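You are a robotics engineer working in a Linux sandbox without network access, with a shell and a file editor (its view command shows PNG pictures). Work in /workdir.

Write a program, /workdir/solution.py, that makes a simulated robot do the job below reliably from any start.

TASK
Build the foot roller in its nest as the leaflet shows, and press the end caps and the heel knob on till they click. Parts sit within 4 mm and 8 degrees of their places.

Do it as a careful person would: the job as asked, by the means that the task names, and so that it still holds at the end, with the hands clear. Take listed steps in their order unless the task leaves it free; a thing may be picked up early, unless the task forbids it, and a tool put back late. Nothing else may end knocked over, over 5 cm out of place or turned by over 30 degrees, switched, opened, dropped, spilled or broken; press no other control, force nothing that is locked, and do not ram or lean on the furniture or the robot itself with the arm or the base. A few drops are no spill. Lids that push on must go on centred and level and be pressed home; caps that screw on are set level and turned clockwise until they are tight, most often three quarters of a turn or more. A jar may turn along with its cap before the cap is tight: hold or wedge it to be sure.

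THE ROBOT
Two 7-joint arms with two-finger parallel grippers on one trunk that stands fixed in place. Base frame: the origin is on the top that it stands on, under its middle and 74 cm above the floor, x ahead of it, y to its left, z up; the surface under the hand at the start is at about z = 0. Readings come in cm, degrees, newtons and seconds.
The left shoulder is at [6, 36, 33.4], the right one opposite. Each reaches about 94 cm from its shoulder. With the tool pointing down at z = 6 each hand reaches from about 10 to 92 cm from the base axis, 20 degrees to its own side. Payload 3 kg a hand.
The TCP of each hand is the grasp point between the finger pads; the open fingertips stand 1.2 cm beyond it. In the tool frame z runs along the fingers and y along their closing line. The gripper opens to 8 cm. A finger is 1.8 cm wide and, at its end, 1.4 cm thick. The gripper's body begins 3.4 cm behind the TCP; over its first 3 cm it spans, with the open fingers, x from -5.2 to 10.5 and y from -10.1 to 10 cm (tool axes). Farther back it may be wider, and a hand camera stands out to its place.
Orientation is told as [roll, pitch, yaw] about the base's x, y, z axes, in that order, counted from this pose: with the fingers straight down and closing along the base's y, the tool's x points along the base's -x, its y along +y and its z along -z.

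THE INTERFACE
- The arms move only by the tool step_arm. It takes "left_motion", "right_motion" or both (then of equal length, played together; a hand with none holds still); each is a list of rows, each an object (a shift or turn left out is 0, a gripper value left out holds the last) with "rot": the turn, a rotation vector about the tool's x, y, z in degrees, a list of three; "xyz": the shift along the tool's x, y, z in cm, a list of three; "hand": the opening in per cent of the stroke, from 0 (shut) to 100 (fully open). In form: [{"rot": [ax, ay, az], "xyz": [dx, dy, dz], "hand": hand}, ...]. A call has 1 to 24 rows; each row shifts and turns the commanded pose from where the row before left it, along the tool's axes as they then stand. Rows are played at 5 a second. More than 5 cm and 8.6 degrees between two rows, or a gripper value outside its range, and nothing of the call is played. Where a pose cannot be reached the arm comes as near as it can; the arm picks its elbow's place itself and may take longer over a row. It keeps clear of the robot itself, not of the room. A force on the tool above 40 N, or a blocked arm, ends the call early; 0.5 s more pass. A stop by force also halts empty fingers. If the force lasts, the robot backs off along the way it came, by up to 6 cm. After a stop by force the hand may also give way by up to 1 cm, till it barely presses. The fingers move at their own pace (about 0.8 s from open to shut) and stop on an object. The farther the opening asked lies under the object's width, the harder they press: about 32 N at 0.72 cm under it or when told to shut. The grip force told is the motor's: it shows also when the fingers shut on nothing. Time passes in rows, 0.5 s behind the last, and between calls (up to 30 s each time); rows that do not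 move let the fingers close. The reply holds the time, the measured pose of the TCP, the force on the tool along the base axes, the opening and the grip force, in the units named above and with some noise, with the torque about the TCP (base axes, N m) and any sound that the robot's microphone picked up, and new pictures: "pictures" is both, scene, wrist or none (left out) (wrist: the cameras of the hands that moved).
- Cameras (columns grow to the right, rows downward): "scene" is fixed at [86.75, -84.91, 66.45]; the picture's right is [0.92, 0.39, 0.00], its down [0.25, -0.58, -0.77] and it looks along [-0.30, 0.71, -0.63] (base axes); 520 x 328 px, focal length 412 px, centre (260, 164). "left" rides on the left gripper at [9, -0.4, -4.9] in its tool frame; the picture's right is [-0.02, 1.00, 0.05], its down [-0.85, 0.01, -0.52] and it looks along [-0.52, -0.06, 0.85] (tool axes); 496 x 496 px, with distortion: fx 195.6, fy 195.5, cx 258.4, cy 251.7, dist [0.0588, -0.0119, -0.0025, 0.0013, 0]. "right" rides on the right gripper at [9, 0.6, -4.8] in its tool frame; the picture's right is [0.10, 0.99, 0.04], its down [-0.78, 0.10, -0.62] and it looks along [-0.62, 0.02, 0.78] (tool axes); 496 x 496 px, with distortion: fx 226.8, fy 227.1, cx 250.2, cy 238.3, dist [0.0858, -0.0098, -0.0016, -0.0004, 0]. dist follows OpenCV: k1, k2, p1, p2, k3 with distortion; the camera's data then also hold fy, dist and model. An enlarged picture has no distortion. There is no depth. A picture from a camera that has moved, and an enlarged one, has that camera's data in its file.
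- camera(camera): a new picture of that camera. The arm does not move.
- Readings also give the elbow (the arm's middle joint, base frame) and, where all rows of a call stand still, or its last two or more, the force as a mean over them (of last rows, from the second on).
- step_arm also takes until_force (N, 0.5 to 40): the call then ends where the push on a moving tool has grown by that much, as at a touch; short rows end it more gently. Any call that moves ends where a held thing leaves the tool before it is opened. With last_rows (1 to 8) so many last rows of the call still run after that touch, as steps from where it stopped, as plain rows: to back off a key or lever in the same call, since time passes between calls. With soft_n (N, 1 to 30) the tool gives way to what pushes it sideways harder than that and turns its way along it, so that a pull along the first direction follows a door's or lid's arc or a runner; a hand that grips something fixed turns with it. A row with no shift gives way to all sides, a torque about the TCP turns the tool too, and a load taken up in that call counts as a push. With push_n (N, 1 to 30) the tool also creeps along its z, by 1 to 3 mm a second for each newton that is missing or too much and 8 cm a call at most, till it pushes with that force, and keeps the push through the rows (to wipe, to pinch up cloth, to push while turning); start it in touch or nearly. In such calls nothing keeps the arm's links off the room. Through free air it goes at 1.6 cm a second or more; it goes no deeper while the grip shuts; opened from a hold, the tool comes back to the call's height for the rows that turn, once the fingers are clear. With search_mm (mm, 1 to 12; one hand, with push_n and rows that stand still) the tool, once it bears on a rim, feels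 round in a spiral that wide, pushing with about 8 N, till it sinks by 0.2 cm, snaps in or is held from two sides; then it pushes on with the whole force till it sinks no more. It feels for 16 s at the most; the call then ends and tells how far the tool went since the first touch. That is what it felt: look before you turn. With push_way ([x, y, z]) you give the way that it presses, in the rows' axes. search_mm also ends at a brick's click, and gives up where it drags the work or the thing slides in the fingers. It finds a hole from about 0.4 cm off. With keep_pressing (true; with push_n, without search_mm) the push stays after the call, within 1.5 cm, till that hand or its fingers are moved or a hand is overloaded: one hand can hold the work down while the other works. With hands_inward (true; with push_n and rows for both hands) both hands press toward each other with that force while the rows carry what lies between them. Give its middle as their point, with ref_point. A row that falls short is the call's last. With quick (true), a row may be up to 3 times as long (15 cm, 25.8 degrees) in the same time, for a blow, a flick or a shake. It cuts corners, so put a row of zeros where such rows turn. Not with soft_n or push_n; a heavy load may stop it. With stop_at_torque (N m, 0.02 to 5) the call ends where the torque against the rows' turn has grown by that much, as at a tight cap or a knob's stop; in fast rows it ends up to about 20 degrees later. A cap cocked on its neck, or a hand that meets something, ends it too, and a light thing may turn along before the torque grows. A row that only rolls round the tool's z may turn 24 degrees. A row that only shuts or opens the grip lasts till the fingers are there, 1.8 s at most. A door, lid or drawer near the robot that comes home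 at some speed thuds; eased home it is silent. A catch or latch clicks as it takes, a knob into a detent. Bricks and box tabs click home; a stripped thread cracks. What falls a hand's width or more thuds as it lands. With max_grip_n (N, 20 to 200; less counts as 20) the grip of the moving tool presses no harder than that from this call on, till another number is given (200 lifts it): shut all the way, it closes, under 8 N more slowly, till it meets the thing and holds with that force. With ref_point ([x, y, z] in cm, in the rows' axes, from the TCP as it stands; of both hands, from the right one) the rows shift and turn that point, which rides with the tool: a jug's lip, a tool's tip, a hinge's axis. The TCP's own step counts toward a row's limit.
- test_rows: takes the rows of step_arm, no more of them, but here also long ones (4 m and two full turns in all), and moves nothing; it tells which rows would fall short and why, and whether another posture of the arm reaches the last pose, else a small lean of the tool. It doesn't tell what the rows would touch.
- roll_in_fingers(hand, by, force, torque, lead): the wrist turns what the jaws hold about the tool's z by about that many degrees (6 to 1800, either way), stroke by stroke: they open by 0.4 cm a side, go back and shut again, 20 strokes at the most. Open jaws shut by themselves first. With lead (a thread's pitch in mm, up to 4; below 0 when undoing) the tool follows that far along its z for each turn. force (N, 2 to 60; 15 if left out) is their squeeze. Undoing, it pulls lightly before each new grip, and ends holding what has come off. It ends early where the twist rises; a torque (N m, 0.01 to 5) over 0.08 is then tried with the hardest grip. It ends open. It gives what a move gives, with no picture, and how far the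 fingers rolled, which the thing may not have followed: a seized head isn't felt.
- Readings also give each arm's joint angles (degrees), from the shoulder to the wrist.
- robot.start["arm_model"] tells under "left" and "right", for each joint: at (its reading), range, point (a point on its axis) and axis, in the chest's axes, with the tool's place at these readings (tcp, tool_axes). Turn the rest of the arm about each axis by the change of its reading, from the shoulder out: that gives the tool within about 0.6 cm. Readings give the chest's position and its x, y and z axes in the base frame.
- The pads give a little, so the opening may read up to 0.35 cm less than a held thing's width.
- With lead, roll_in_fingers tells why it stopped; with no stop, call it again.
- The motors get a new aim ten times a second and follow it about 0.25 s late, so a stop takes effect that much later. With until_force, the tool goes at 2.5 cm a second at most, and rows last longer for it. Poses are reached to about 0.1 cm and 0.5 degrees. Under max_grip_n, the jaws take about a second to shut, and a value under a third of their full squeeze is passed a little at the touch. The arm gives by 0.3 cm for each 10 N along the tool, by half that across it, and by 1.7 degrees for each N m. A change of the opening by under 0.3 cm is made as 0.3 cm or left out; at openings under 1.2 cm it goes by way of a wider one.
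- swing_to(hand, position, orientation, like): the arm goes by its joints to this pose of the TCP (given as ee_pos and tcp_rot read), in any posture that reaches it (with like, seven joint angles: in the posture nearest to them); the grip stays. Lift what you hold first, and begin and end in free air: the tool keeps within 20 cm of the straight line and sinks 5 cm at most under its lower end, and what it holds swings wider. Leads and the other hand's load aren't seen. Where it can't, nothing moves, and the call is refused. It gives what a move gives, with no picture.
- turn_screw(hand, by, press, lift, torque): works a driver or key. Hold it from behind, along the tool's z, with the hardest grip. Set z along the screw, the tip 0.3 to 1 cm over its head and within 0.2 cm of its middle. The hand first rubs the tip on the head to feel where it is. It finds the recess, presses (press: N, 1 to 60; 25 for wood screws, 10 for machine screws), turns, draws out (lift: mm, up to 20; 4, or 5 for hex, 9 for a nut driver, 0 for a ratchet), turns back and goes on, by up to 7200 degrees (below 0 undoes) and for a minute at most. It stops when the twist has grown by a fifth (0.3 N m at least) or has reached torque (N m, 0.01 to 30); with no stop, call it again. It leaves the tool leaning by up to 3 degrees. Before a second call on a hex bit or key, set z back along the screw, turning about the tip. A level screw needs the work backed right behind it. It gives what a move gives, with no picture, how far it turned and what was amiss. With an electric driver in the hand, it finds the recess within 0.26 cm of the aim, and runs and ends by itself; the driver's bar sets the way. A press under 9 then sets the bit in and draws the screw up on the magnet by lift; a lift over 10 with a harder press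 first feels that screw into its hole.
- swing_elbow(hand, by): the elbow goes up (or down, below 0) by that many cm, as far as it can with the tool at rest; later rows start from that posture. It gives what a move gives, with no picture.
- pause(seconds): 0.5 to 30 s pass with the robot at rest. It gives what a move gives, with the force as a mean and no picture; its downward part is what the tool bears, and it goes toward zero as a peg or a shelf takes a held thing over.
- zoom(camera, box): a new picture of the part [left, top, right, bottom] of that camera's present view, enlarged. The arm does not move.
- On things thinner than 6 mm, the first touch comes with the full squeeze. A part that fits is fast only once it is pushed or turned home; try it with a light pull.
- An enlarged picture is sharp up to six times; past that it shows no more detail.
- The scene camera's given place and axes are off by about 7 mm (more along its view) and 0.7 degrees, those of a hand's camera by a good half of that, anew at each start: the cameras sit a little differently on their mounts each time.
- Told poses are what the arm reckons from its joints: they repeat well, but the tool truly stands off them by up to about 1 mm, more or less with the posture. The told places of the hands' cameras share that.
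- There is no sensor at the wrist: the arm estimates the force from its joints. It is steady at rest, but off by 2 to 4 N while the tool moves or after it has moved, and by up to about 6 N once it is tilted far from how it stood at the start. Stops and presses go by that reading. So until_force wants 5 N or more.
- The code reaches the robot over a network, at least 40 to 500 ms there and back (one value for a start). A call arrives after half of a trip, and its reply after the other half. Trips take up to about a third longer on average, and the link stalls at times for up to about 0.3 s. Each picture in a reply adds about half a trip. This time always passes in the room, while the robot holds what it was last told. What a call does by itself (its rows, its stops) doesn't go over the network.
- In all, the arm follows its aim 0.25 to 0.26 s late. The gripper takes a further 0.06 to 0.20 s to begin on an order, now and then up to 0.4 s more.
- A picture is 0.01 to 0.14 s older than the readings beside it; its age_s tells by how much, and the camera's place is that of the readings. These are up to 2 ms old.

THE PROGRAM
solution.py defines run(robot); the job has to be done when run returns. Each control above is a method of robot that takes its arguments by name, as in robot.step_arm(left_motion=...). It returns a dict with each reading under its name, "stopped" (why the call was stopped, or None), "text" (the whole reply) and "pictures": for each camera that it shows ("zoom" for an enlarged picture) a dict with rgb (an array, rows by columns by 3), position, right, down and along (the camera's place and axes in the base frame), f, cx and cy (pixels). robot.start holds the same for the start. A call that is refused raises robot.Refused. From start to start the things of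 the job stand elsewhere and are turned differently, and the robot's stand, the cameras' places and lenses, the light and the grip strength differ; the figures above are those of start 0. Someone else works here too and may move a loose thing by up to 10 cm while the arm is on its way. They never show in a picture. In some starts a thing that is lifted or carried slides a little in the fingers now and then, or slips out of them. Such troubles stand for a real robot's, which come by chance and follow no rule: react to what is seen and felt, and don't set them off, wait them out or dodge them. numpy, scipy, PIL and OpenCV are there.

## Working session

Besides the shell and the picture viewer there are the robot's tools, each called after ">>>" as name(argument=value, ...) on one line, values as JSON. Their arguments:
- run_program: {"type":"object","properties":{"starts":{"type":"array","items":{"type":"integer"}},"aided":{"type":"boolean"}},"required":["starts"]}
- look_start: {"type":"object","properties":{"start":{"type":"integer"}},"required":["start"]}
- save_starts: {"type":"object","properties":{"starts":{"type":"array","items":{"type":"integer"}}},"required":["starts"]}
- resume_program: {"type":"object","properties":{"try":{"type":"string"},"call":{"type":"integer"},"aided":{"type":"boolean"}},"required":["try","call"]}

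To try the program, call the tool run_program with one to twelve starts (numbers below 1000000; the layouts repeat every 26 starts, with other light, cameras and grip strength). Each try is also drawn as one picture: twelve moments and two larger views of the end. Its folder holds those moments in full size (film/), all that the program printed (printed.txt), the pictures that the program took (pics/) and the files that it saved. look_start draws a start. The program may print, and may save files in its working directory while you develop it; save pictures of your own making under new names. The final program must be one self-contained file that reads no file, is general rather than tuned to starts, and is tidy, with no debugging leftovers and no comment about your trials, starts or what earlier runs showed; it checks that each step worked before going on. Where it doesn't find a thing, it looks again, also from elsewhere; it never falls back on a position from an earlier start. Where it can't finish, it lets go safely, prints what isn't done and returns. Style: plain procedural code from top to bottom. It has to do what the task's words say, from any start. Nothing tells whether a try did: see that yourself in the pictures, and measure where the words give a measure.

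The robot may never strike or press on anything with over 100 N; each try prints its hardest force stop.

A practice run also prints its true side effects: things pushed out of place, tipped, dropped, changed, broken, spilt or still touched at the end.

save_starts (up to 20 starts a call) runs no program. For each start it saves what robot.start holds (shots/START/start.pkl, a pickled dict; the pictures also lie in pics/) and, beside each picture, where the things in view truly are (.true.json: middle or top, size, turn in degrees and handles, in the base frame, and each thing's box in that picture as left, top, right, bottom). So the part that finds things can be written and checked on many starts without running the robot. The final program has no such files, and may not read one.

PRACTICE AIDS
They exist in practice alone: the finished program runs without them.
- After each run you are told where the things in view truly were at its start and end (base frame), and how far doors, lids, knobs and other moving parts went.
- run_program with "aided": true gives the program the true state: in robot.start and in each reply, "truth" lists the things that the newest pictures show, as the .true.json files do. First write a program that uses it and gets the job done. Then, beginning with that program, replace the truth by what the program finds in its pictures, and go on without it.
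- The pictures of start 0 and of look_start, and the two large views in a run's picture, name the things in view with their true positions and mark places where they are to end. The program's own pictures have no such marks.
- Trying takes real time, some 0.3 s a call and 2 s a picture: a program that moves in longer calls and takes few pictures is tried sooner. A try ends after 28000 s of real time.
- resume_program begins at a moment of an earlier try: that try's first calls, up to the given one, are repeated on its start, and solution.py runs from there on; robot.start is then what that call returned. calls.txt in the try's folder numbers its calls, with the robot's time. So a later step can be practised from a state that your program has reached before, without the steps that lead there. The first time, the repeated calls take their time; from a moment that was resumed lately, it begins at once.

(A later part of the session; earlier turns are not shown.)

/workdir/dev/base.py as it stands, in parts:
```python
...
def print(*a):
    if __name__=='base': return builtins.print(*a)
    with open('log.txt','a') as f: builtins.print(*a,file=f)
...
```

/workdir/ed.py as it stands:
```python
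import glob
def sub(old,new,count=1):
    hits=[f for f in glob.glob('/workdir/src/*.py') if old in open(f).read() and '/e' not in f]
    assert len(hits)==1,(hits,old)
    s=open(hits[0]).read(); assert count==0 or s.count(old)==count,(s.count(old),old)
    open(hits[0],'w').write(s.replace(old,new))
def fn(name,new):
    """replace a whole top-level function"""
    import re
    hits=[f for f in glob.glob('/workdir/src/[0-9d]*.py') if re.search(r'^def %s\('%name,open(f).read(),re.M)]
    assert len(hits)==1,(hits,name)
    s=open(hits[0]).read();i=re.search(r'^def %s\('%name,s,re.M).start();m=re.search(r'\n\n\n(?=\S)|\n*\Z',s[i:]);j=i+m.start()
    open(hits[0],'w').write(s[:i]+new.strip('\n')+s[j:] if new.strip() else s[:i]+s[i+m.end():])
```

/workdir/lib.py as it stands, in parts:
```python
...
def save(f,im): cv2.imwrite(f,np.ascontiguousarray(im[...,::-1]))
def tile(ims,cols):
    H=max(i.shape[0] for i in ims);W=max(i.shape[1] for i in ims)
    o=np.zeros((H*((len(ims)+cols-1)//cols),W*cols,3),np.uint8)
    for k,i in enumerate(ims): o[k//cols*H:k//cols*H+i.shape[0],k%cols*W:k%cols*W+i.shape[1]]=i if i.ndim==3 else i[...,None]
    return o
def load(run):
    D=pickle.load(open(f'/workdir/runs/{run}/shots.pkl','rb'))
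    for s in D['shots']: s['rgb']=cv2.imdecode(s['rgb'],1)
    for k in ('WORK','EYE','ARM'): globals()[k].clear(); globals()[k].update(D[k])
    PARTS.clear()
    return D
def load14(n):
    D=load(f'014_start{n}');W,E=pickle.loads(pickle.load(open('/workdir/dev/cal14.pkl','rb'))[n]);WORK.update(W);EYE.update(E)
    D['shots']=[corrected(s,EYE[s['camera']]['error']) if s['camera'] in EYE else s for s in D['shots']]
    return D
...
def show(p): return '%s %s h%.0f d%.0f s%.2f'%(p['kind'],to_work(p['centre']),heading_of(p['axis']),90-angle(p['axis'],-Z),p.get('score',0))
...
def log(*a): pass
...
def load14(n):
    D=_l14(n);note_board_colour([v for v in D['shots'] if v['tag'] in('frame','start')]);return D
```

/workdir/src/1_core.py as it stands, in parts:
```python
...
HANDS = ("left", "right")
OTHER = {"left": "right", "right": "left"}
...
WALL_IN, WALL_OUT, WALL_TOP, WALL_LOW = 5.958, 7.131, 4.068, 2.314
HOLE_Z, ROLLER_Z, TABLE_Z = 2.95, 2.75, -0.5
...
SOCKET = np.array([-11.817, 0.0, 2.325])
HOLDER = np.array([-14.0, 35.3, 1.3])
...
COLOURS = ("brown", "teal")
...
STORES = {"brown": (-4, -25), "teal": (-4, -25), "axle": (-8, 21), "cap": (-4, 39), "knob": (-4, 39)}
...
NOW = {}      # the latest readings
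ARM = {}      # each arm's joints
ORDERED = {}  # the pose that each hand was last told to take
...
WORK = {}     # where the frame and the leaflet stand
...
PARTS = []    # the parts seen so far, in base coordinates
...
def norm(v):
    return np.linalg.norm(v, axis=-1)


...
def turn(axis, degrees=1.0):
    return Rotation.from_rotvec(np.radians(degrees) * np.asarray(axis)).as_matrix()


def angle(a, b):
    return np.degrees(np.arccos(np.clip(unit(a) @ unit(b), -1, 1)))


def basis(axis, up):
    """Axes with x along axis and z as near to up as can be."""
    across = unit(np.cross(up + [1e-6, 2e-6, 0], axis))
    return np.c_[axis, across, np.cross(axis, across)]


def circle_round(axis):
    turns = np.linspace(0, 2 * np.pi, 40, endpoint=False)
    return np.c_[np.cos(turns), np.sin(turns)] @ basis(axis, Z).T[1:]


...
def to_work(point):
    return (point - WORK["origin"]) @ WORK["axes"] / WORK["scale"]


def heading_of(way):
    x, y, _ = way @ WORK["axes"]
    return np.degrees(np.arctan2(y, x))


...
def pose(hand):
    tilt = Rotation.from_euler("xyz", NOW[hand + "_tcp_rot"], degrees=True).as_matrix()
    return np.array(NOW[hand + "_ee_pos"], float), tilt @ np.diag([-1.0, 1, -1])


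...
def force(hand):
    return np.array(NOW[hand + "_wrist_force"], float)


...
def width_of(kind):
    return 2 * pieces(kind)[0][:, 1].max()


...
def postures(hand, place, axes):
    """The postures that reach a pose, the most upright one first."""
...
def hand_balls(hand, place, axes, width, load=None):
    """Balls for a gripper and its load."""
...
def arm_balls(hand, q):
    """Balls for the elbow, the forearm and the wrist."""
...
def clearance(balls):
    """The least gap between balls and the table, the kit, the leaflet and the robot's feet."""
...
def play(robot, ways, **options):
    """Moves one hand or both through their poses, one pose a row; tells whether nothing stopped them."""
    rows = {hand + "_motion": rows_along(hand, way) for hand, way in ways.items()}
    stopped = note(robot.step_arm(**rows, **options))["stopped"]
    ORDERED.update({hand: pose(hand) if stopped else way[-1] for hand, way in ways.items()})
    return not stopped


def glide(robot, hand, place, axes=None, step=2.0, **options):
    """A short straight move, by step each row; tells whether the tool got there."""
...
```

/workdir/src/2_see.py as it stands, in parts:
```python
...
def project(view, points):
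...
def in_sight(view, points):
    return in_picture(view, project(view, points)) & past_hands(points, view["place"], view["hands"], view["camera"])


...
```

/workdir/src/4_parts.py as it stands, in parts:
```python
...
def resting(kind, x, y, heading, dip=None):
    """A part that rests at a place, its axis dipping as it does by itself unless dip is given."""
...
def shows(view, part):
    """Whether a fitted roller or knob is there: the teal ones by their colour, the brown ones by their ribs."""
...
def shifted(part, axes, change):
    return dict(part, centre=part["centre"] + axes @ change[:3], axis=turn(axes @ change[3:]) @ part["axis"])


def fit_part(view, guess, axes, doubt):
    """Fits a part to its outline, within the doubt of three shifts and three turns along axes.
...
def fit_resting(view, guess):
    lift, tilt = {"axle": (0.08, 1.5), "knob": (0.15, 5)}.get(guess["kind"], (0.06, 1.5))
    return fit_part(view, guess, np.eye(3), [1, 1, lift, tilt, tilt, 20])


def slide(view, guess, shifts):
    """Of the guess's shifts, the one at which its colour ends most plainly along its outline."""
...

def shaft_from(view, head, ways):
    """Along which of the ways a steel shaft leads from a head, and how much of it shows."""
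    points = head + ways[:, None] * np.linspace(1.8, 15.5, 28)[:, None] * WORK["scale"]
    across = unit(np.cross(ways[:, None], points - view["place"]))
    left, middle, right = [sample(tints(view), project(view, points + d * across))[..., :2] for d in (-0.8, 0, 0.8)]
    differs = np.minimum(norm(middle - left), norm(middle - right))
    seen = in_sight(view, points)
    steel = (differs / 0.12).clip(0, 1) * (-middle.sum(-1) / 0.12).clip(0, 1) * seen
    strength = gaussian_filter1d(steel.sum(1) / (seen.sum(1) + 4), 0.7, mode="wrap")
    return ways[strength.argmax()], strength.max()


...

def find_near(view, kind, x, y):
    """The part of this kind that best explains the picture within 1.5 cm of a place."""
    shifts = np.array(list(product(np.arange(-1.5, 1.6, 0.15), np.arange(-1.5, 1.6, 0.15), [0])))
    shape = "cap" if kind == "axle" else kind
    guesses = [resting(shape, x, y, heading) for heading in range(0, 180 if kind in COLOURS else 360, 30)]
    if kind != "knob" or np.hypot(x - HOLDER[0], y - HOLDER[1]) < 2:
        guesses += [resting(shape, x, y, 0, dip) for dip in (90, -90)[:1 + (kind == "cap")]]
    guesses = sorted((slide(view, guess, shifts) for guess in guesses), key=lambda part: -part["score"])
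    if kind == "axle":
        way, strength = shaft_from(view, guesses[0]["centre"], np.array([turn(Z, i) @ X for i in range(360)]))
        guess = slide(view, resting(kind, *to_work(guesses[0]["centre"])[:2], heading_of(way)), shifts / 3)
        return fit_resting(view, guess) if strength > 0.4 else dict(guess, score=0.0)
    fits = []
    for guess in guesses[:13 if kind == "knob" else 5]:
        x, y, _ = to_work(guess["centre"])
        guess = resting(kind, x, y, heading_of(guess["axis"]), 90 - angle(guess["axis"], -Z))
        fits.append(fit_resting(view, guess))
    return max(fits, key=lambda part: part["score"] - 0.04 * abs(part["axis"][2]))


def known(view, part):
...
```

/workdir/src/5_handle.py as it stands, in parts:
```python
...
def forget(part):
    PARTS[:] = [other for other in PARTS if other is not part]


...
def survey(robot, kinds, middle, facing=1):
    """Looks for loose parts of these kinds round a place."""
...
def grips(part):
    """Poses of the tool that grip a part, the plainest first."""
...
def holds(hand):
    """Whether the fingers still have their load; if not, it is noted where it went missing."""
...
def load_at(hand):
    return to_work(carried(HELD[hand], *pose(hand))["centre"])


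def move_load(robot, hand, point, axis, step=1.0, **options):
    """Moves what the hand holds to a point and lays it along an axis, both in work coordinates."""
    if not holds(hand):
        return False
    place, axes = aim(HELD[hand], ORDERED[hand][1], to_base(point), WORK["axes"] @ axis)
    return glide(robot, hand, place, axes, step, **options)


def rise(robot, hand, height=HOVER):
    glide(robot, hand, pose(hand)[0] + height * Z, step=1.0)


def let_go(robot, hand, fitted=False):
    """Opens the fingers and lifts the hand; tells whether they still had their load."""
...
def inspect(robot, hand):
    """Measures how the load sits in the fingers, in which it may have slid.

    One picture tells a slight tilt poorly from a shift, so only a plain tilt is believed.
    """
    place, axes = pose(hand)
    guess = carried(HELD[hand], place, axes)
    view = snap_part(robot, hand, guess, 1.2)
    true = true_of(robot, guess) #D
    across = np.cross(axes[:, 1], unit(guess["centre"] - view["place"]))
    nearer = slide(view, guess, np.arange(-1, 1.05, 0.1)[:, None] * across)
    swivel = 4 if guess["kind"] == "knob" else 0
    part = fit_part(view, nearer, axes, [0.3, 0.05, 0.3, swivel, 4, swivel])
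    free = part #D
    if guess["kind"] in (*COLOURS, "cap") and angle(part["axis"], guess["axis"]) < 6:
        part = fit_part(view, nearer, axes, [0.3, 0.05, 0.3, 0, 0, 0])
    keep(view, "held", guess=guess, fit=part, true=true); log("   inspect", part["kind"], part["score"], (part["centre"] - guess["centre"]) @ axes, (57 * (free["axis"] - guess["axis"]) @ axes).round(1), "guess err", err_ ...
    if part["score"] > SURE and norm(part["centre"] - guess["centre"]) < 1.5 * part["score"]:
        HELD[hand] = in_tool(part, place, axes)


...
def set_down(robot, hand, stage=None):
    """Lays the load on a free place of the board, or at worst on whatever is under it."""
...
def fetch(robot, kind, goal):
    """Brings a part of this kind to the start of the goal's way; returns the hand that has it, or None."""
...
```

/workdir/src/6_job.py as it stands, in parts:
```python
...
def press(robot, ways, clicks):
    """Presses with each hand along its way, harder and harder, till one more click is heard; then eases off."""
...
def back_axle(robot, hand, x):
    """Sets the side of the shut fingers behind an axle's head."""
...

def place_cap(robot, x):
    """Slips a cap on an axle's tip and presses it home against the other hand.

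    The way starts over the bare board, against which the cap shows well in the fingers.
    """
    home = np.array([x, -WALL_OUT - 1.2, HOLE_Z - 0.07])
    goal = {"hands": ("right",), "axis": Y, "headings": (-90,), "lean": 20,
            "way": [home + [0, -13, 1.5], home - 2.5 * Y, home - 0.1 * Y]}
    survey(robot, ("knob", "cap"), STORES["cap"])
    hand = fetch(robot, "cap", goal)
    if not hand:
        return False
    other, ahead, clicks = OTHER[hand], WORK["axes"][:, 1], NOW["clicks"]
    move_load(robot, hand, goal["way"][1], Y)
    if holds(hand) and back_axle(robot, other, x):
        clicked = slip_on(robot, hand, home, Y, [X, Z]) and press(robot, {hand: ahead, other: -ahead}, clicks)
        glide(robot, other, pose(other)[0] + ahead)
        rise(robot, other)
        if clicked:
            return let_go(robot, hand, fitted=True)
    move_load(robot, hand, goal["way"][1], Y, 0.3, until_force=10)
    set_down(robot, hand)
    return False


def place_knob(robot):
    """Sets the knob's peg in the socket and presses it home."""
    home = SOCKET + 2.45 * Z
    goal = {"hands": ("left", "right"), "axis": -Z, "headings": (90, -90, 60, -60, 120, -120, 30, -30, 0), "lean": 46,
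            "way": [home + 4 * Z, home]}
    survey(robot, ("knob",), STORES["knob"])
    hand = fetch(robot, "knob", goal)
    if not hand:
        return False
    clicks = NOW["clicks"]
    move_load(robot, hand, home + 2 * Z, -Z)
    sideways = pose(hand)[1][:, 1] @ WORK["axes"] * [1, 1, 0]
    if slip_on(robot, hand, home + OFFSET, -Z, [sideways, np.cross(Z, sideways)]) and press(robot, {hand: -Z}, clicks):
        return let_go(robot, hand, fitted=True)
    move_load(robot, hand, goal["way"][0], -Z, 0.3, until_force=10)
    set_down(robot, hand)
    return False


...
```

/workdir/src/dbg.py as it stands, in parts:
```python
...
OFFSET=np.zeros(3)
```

View /workdir/v/a.png

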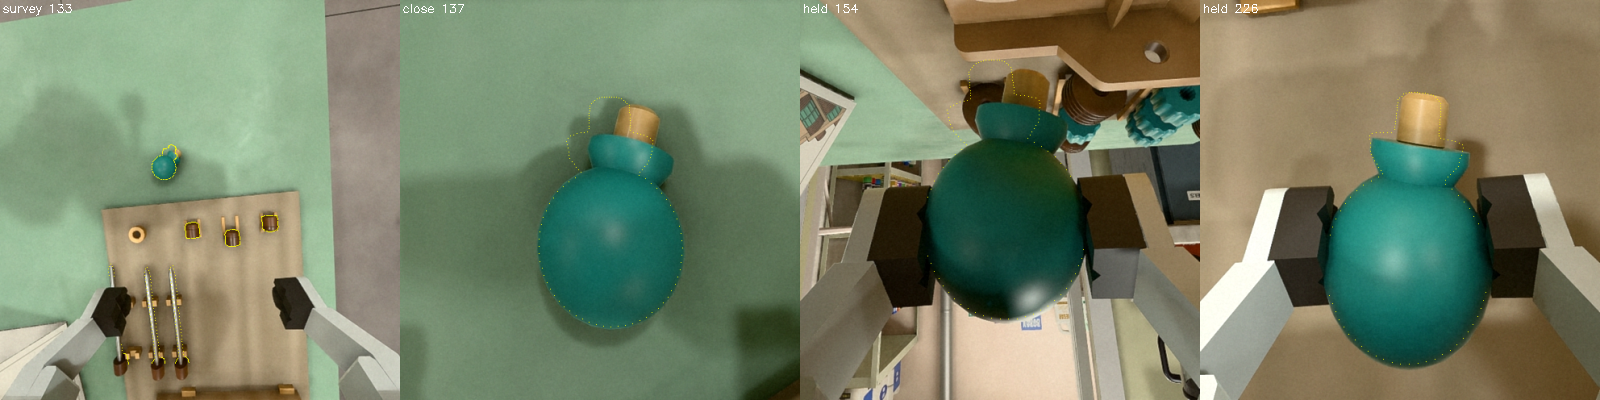

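```bash
cd /workdir && python3 - <<'E'
from ed import *
fn('find_near','''
def find_near(view, kind, x, y):
    """The part of this kind that best explains the picture within 1.5 cm of a place."""
    shifts = np.array(list(product(np.arange(-1.5, 1.6, 0.15), np.arange(-1.5, 1.6, 0.15), [0])))
    shape = "cap" if kind == "axle" else kind
    headings = range(0, 180 if kind in COLOURS else 360, 12 if kind == "knob" else 30)
    guesses = [resting(shape, x, y, heading) for heading in headings]
    if kind != "knob" or np.hypot(x - HOLDER[0], y - HOLDER[1]) < 2:
        guesses += [resting(shape, x, y, 0, dip) for dip in (90, -90)[:1 + (kind == "cap")]]
    guesses = sorted((slide(view, guess, shifts) for guess in guesses), key=lambda part: -part["score"])
    if kind == "axle":
        way, strength = shaft_from(view, guesses[0]["centre"])
        guess = slide(view, resting(kind, *to_work(guesses[0]["centre"])[:2], heading_of(way)), shifts / 3)
        return fit_resting(view, guess) if strength > 0.4 else dict(guess, score=0.0)
    fits = []
    for guess in guesses[:31 if kind == "knob" else 5]:
        x, y, _ = to_work(guess["centre"])
        fits.append(fit_resting(view, resting(kind, x, y, heading_of(guess["axis"]), 90 - angle(guess["axis"], -Z))))
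    return max(fits, key=lambda part: part["score"] - 0.04 * abs(part["axis"][2]))
''')
sub('''def shaft_from(view, head, ways):
    """Along which of the ways a steel shaft leads from a head, and how much of it shows."""
''','''def shaft_from(view, head):
    """Which way a level steel shaft leads from a head, and how much of it shows."""
    ways = np.array([turn(Z, degrees) @ X for degrees in range(360)])
''')
sub('''    part = fit_part(view, nearer, axes, [0.3, 0.05, 0.3, swivel, 4, swivel])
    free = part #D
''','''    round_ = basis(guess["axis"], axes[:, 1])
    fits = [fit_part(view, shifted(nearer, round_, [0, 0, 0, 0, 3 * a, 3 * b]), axes, [0.3, 0.05, 0.3, swivel, 4, swivel])
            for a, b in product({0, -swivel, swivel}, repeat=2)]
    part = max(fits, key=lambda fit: fit["score"])
    free = part #D
''')
fn('slip_on','''
def seat(robot, hand, goal, backing=None):
    """Slips the load on at the end of the goal's way and presses it home; tells whether it clicked.

    On a rim it feels for the hole. After a miss it backs off and looks at the load again.
    """
    home, axis, clicks = goal["way"][-1], goal["axis"], NOW["clicks"]
    way = WORK["axes"] @ axis
    for _ in range(3):
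        move_load(robot, hand, home - 1.7 * axis, axis)
        move_load(robot, hand, home - 0.3 * axis, axis, 0.12, until_force=8)
        if holds(hand) and (home - load_at(hand)) @ axis > 0.65:
            log("  on rim", load_at(hand) - home) #D
            play(robot, {hand: [ORDERED[hand]] * 3}, push_n=10, push_way=(way @ pose(hand)[1]).tolist(), search_mm=4)
            ORDERED[hand] = pose(hand)
        if not holds(hand):
            return False
        log("  slipped on", load_at(hand) - home, force(hand) @ WORK["axes"]) #D
        if norm(home - load_at(hand)) < 0.75:
            press(robot, {hand: way, backing: -way} if backing else {hand: way}, clicks)
        if NOW["clicks"] > clicks:
            return True
        glide(robot, hand, pose(hand)[0] - 1.5 * way, step=0.3, until_force=15)
        if move_load(robot, hand, goal["way"][0], axis, until_force=15):
            inspect(robot, hand)
    return False
''')
sub('''ways.items()})
    return NOW["clicks"] > clicks
''','''ways.items()})
''')
fn('place_cap','''
def place_cap(robot, x):
    """Slips a cap on an axle's tip and presses it home against the other hand.

    The way starts over the bare board, against which the cap shows well in the fingers.
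    """
    home = np.array([x, -WALL_OUT - 1.2, HOLE_Z - 0.07])
    home = home + OFFSET[[0, 2, 1]] #D
    goal = {"hands": ("right",), "axis": Y, "headings": (-90,), "lean": 20,
            "way": [home + [0, -13, 1.5], home - 2.5 * Y, home]}
    survey(robot, ("knob", "cap"), STORES["cap"])
    hand = fetch(robot, "cap", goal)
    if not hand:
        return False
    other = OTHER[hand]
    if move_load(robot, hand, goal["way"][1], Y) and back_axle(robot, other, x):
        clicked = seat(robot, hand, goal, other)
        glide(robot, other, pose(other)[0] + WORK["axes"][:, 1])
        rise(robot, other)
        if clicked:
            return let_go(robot, hand, fitted=True)
    set_down(robot, hand)
    return False
''')
fn('place_knob','''
def place_knob(robot):
    """Sets the knob's peg in the socket and presses it home."""
    home = SOCKET + 2.45 * Z
    home = home + OFFSET #D
    goal = {"hands": ("left", "right"), "axis": -Z, "headings": (90, -90, 60, -60, 120, -120, 30, -30, 0), "lean": 46,
            "way": [home + 4 * Z, home]}
    survey(robot, ("knob",), STORES["knob"])
    hand = fetch(robot, "knob", goal)
    if not hand:
        return False
    if seat(robot, hand, goal):
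        return let_go(robot, hand, fitted=True)
    set_down(robot, hand)
    return False
''')
E
cat > t.py <<'E'
exec(open('lib.py').read())
D=load14(87);PARTS[:]=pickle.load(open('dev/parts87.pkl','rb'))
p=[p for p in PARTS if norm(to_work(p['centre'])[:2]-(-14,-33))<1.5][0];print(show(p),p['centre'],WORK['origin'],to_work(WORK['leaflet'][0]),heading_of(WORK['leaflet'][1][:,0]))
forget(p)
print([show(o) for o in PARTS if norm(o['centre']-p['centre'])<9])
for k,(pl,ax) in enumerate(list(grips(p))[:120:2]):
    c=clearance(hand_balls('left',pl,ax,width_of('brown')+.25))
    if c<0: continue
    s='%d h%.0f tilt%.0f c%.1f'%(k,heading_of(ax[:,0]),angle(ax[:,2],-Z),c)
    for h in HANDS:
        s+=' | '+h+str([(q.round().astype(int).tolist(),round(float(clearance(arm_balls(h,q))),1)) for q in postures(h,pl,ax)])
    print(s)
print(ARM['right']['range'],ARM['right']['point'][0])
save('v/a.png',tile([v['rgb'] for v in D['shots'] if v['tag'] in('start',) ]+[v['rgb'] for v in D['shots'] if v['tag']=='rollers'][:1],4))
E
rm -f v/a.png; python3 t.py | cut -c1-150
```

```text
brown [-14.04 -32.76   1.72] h82 d-0 s0.75 [ 13.56 -13.77   2.03] [49.4  -7.67  0.27] [-28.79   1.93  -0.27] 13.138587861349038
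['brown [ -7.22 -30.29   1.73] h84 d-0 s0.74', 'teal [-14.1  -25.71   1.69] h96 d1 s0.89']
0 h-98 tilt0 c1.0 | left[([81, 28, 0, 134, 0, 17, 106], -2.2)] | right[]
1 h82 tilt0 c1.0 | left[([81, 28, 0, 134, 0, 17, -74], -2.2)] | right[]
2 h-98 tilt12 c0.9 | left[([106, 31, -20, 132, -2, 24, 114], -8.6)] | right[]
3 h82 tilt12 c0.6 | left[([77, 28, 5, 134, 33, 17, -106], -1.5)] | right[]
5 h82 tilt25 c0.5 | left[([89, 31, -3, 126, -36, 39, -37], -5.8)] | right[]
6 h172 tilt0 c1.0 | left[([81, 28, 0, 134, 0, 17, 16], -2.2)] | right[]
7 h-8 tilt0 c1.0 | left[([81, 28, 0, 134, 0, 17, -164], -2.2)] | right[]
8 h172 tilt12 c0.6 | left[([89, 29, -8, 141, -6, -1, 23], -4.0)] | right[]
9 h-8 tilt12 c0.9 | left[([80, 30, 1, 126, 5, 35, -169], -1.7)] | right[]
10 h172 tilt25 c0.3 | left[([79, 35, 1, 115, 7, 54, 9], -1.3)] | right[]
12 h-98 tilt6 c0.7 | left[([84, 28, -2, 138, -4, 8, 110], -2.6)] | right[]
13 h82 tilt6 c0.7 | left[([80, 29, 1, 130, 3, 26, -77], -1.9)] | right[]
14 h-97 tilt13 c0.5 | left[([113, 32, -27, 135, 2, 15, 114], -10.1)] | right[]
15 h83 tilt13 c0.6 | left[([77, 29, 3, 131, 28, 25, -100], -0.8)] | right[]
17 h79 tilt26 c0.5 | left[([89, 32, -3, 123, -29, 44, -46], -6.0)] | right[]
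18 h172 tilt6 c0.7 | left[([78, 28, 3, 135, 16, 16, 1], -1.6)] | right[]
19 h-8 tilt6 c0.7 | left[([84, 28, -2, 133, -13, 21, -151], -2.8)] | right[]
20 h173 tilt13 c0.6 | left[([75, 29, 6, 142, 1, -4, 14], -0.7)] | right[]
21 h-7 tilt13 c0.6 | left[([83, 31, -1, 125, -3, 38, -160], -2.8)] | right[]
22 h169 tilt26 c0.0 | left[([77, 35, 1, 116, 12, 53, 2], -0.6)] | right[]
24 h-98 tilt6 c0.7 | left[([80, 29, 1, 130, 3, 26, 103], -1.9)] | right[]
25 h82 tilt6 c0.7 | left[([84, 28, -2, 138, -4, 8, -70], -2.6)] | right[]
26 h-100 tilt13 c0.6 | left[([97, 31, -13, 128, -5, 32, 114], -6.6)] | right[]
27 h80 tilt13 c0.4 | left[([77, 28, 8, 136, 44, 9, -116], -2.3)] | right[]
30 h172 tilt6 c0.7 | left[([84, 28, -2, 133, -13, 21, 29], -2.8)] | right[]
31 h-8 tilt6 c0.7 | left[([78, 28, 3, 135, 16, 16, -179], -1.6)] | right[]
32 h170 tilt13 c0.3 | left[([90, 29, -11, 137, -39, 6, 53], -2.9)] | right[]
33 h-10 tilt13 c0.6 | left[([78, 30, 2, 127, 14, 34, -179], -0.9)] | right[]
34 h175 tilt26 c0.5 | left[([81, 36, 0, 114, 1, 56, 16], -2.0)] | right[]
36 h-98 tilt12 c0.4 | left[([89, 29, -8, 141, -6, -1, 113], -4.0)] | right[]
37 h82 tilt12 c0.4 | left[([80, 30, 1, 126, 5, 35, -79], -1.7)] | right[]
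38 h-96 tilt17 c0.0 | left[] | right[]
39 h84 tilt17 c0.2 | left[([76, 30, 3, 127, 24, 34, -97], -0.2)] | right[]
41 h76 tilt28 c0.2 | left[([89, 34, -2, 119, -23, 50, -53], -6.1)] | right[]
42 h172 tilt12 c0.2 | left[([77, 28, 5, 134, 33, 17, -16], -1.5)] | right[]
43 h-8 tilt12 c0.4 | left[([86, 29, -3, 131, -23, 26, -141], -3.5)] | right[]
45 h-6 tilt17 c0.3 | left[([85, 32, -1, 123, -10, 41, -152], -3.6)] | right[]
48 h-98 tilt12 c0.4 | left[([80, 30, 1, 126, 5, 35, 101], -1.7)] | right[]
49 h82 tilt12 c0.4 | left[([89, 29, -8, 141, -6, -1, -67], -4.0)] | right[]
50 h-101 tilt17 c0.3 | left[([88, 32, -4, 123, -8, 40, 114], -4.5)] | right[]
51 h79 tilt17 c0.3 | left[([57, 31, 19, 142, -13, -5, -72], 1.3)] | right[]
54 h172 tilt12 c0.4 | left[([86, 29, -3, 131, -23, 26, 39], -3.5)] | right[]
55 h-8 tilt12 c0.2 | left[([77, 28, 5, 134, 33, 17, -196], -1.5)] | right[]
57 h-11 tilt17 c0.3 | left[([76, 30, 3, 127, 23, 34, -189], -0.2)] | right[]
58 h177 tilt28 c0.1 | left[([83, 37, -1, 112, -3, 58, 22], -3.0)] | right[]
[[-164.  164.]
 [ -99.   99.]
 [-164.  164.]
 [   6.  174.]
 [-164.  164.]
 [ -33.  179.]
 [-209.  119.]] [  6.   -36.    33.37]
```

View /workdir/v/a.png

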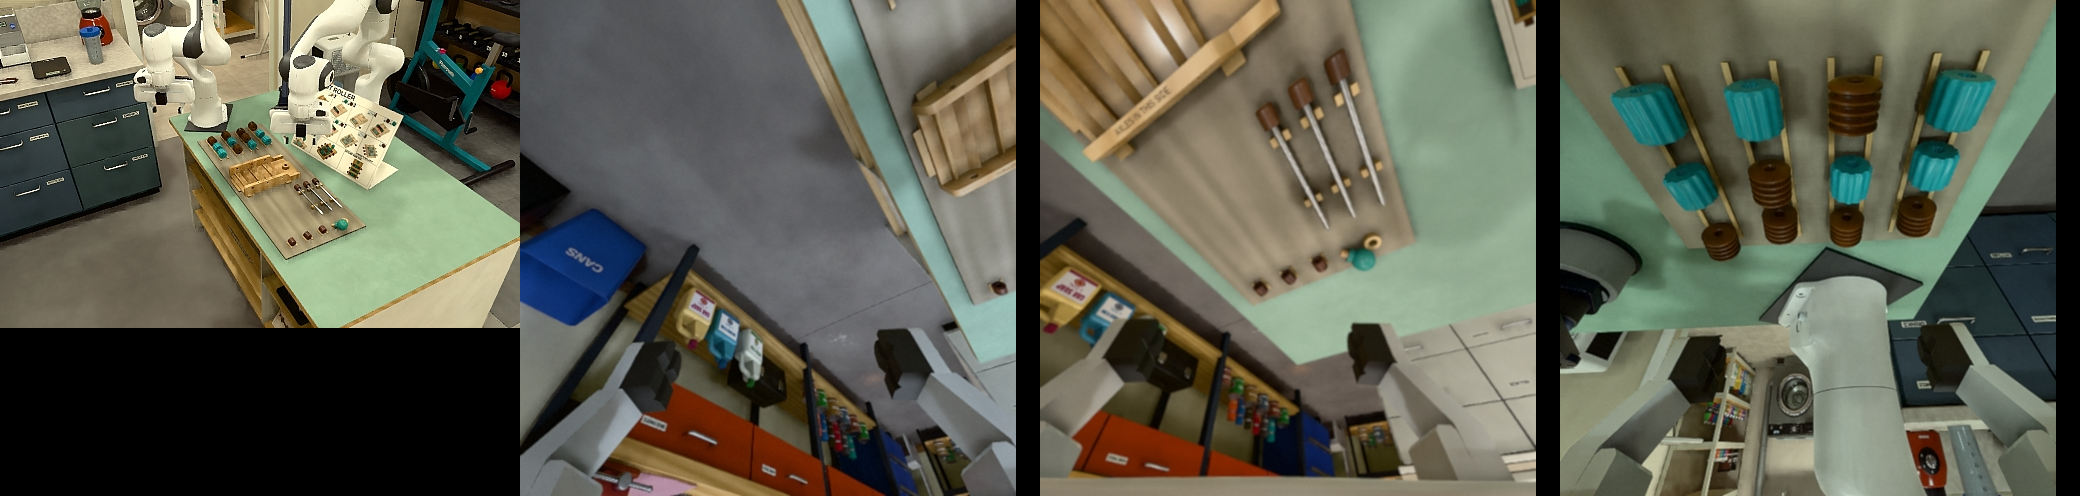

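```bash
cd /workdir && cat > t.py <<'E'
exec(open('lib.py').read())
ims=[]
def post(v):
    im=v['rgb'].copy()
    for z in range(0,71,10):
        for u in project(v,np.array([0,0,z])+7*circle_round(Z)): cv2.circle(im,tuple(np.round(u).astype(int).clip(-999,999)),0,(255,255,0),-1)
    return im
for n in (80,85,88,81):
    D=load14(n)
    ims+= [post(v) for v in D['shots'] if v['camera']=='scene'][-1:]
for n in (80,85,88,87):
    D=load14(n)
    c=[v for v in D['shots'] if v['camera']!='scene'];c.sort(key=lambda v:-in_sight(v,np.array([[0,0,z] for z in range(0,60,3)],float)).sum())
    ims+=[cv2.resize(post(c[0]),(400,400))]
save('v/a.png',tile(ims,4))
E
rm -f v/a.png; python3 t.py | cut -c1-150
```

```text
(no output)
```

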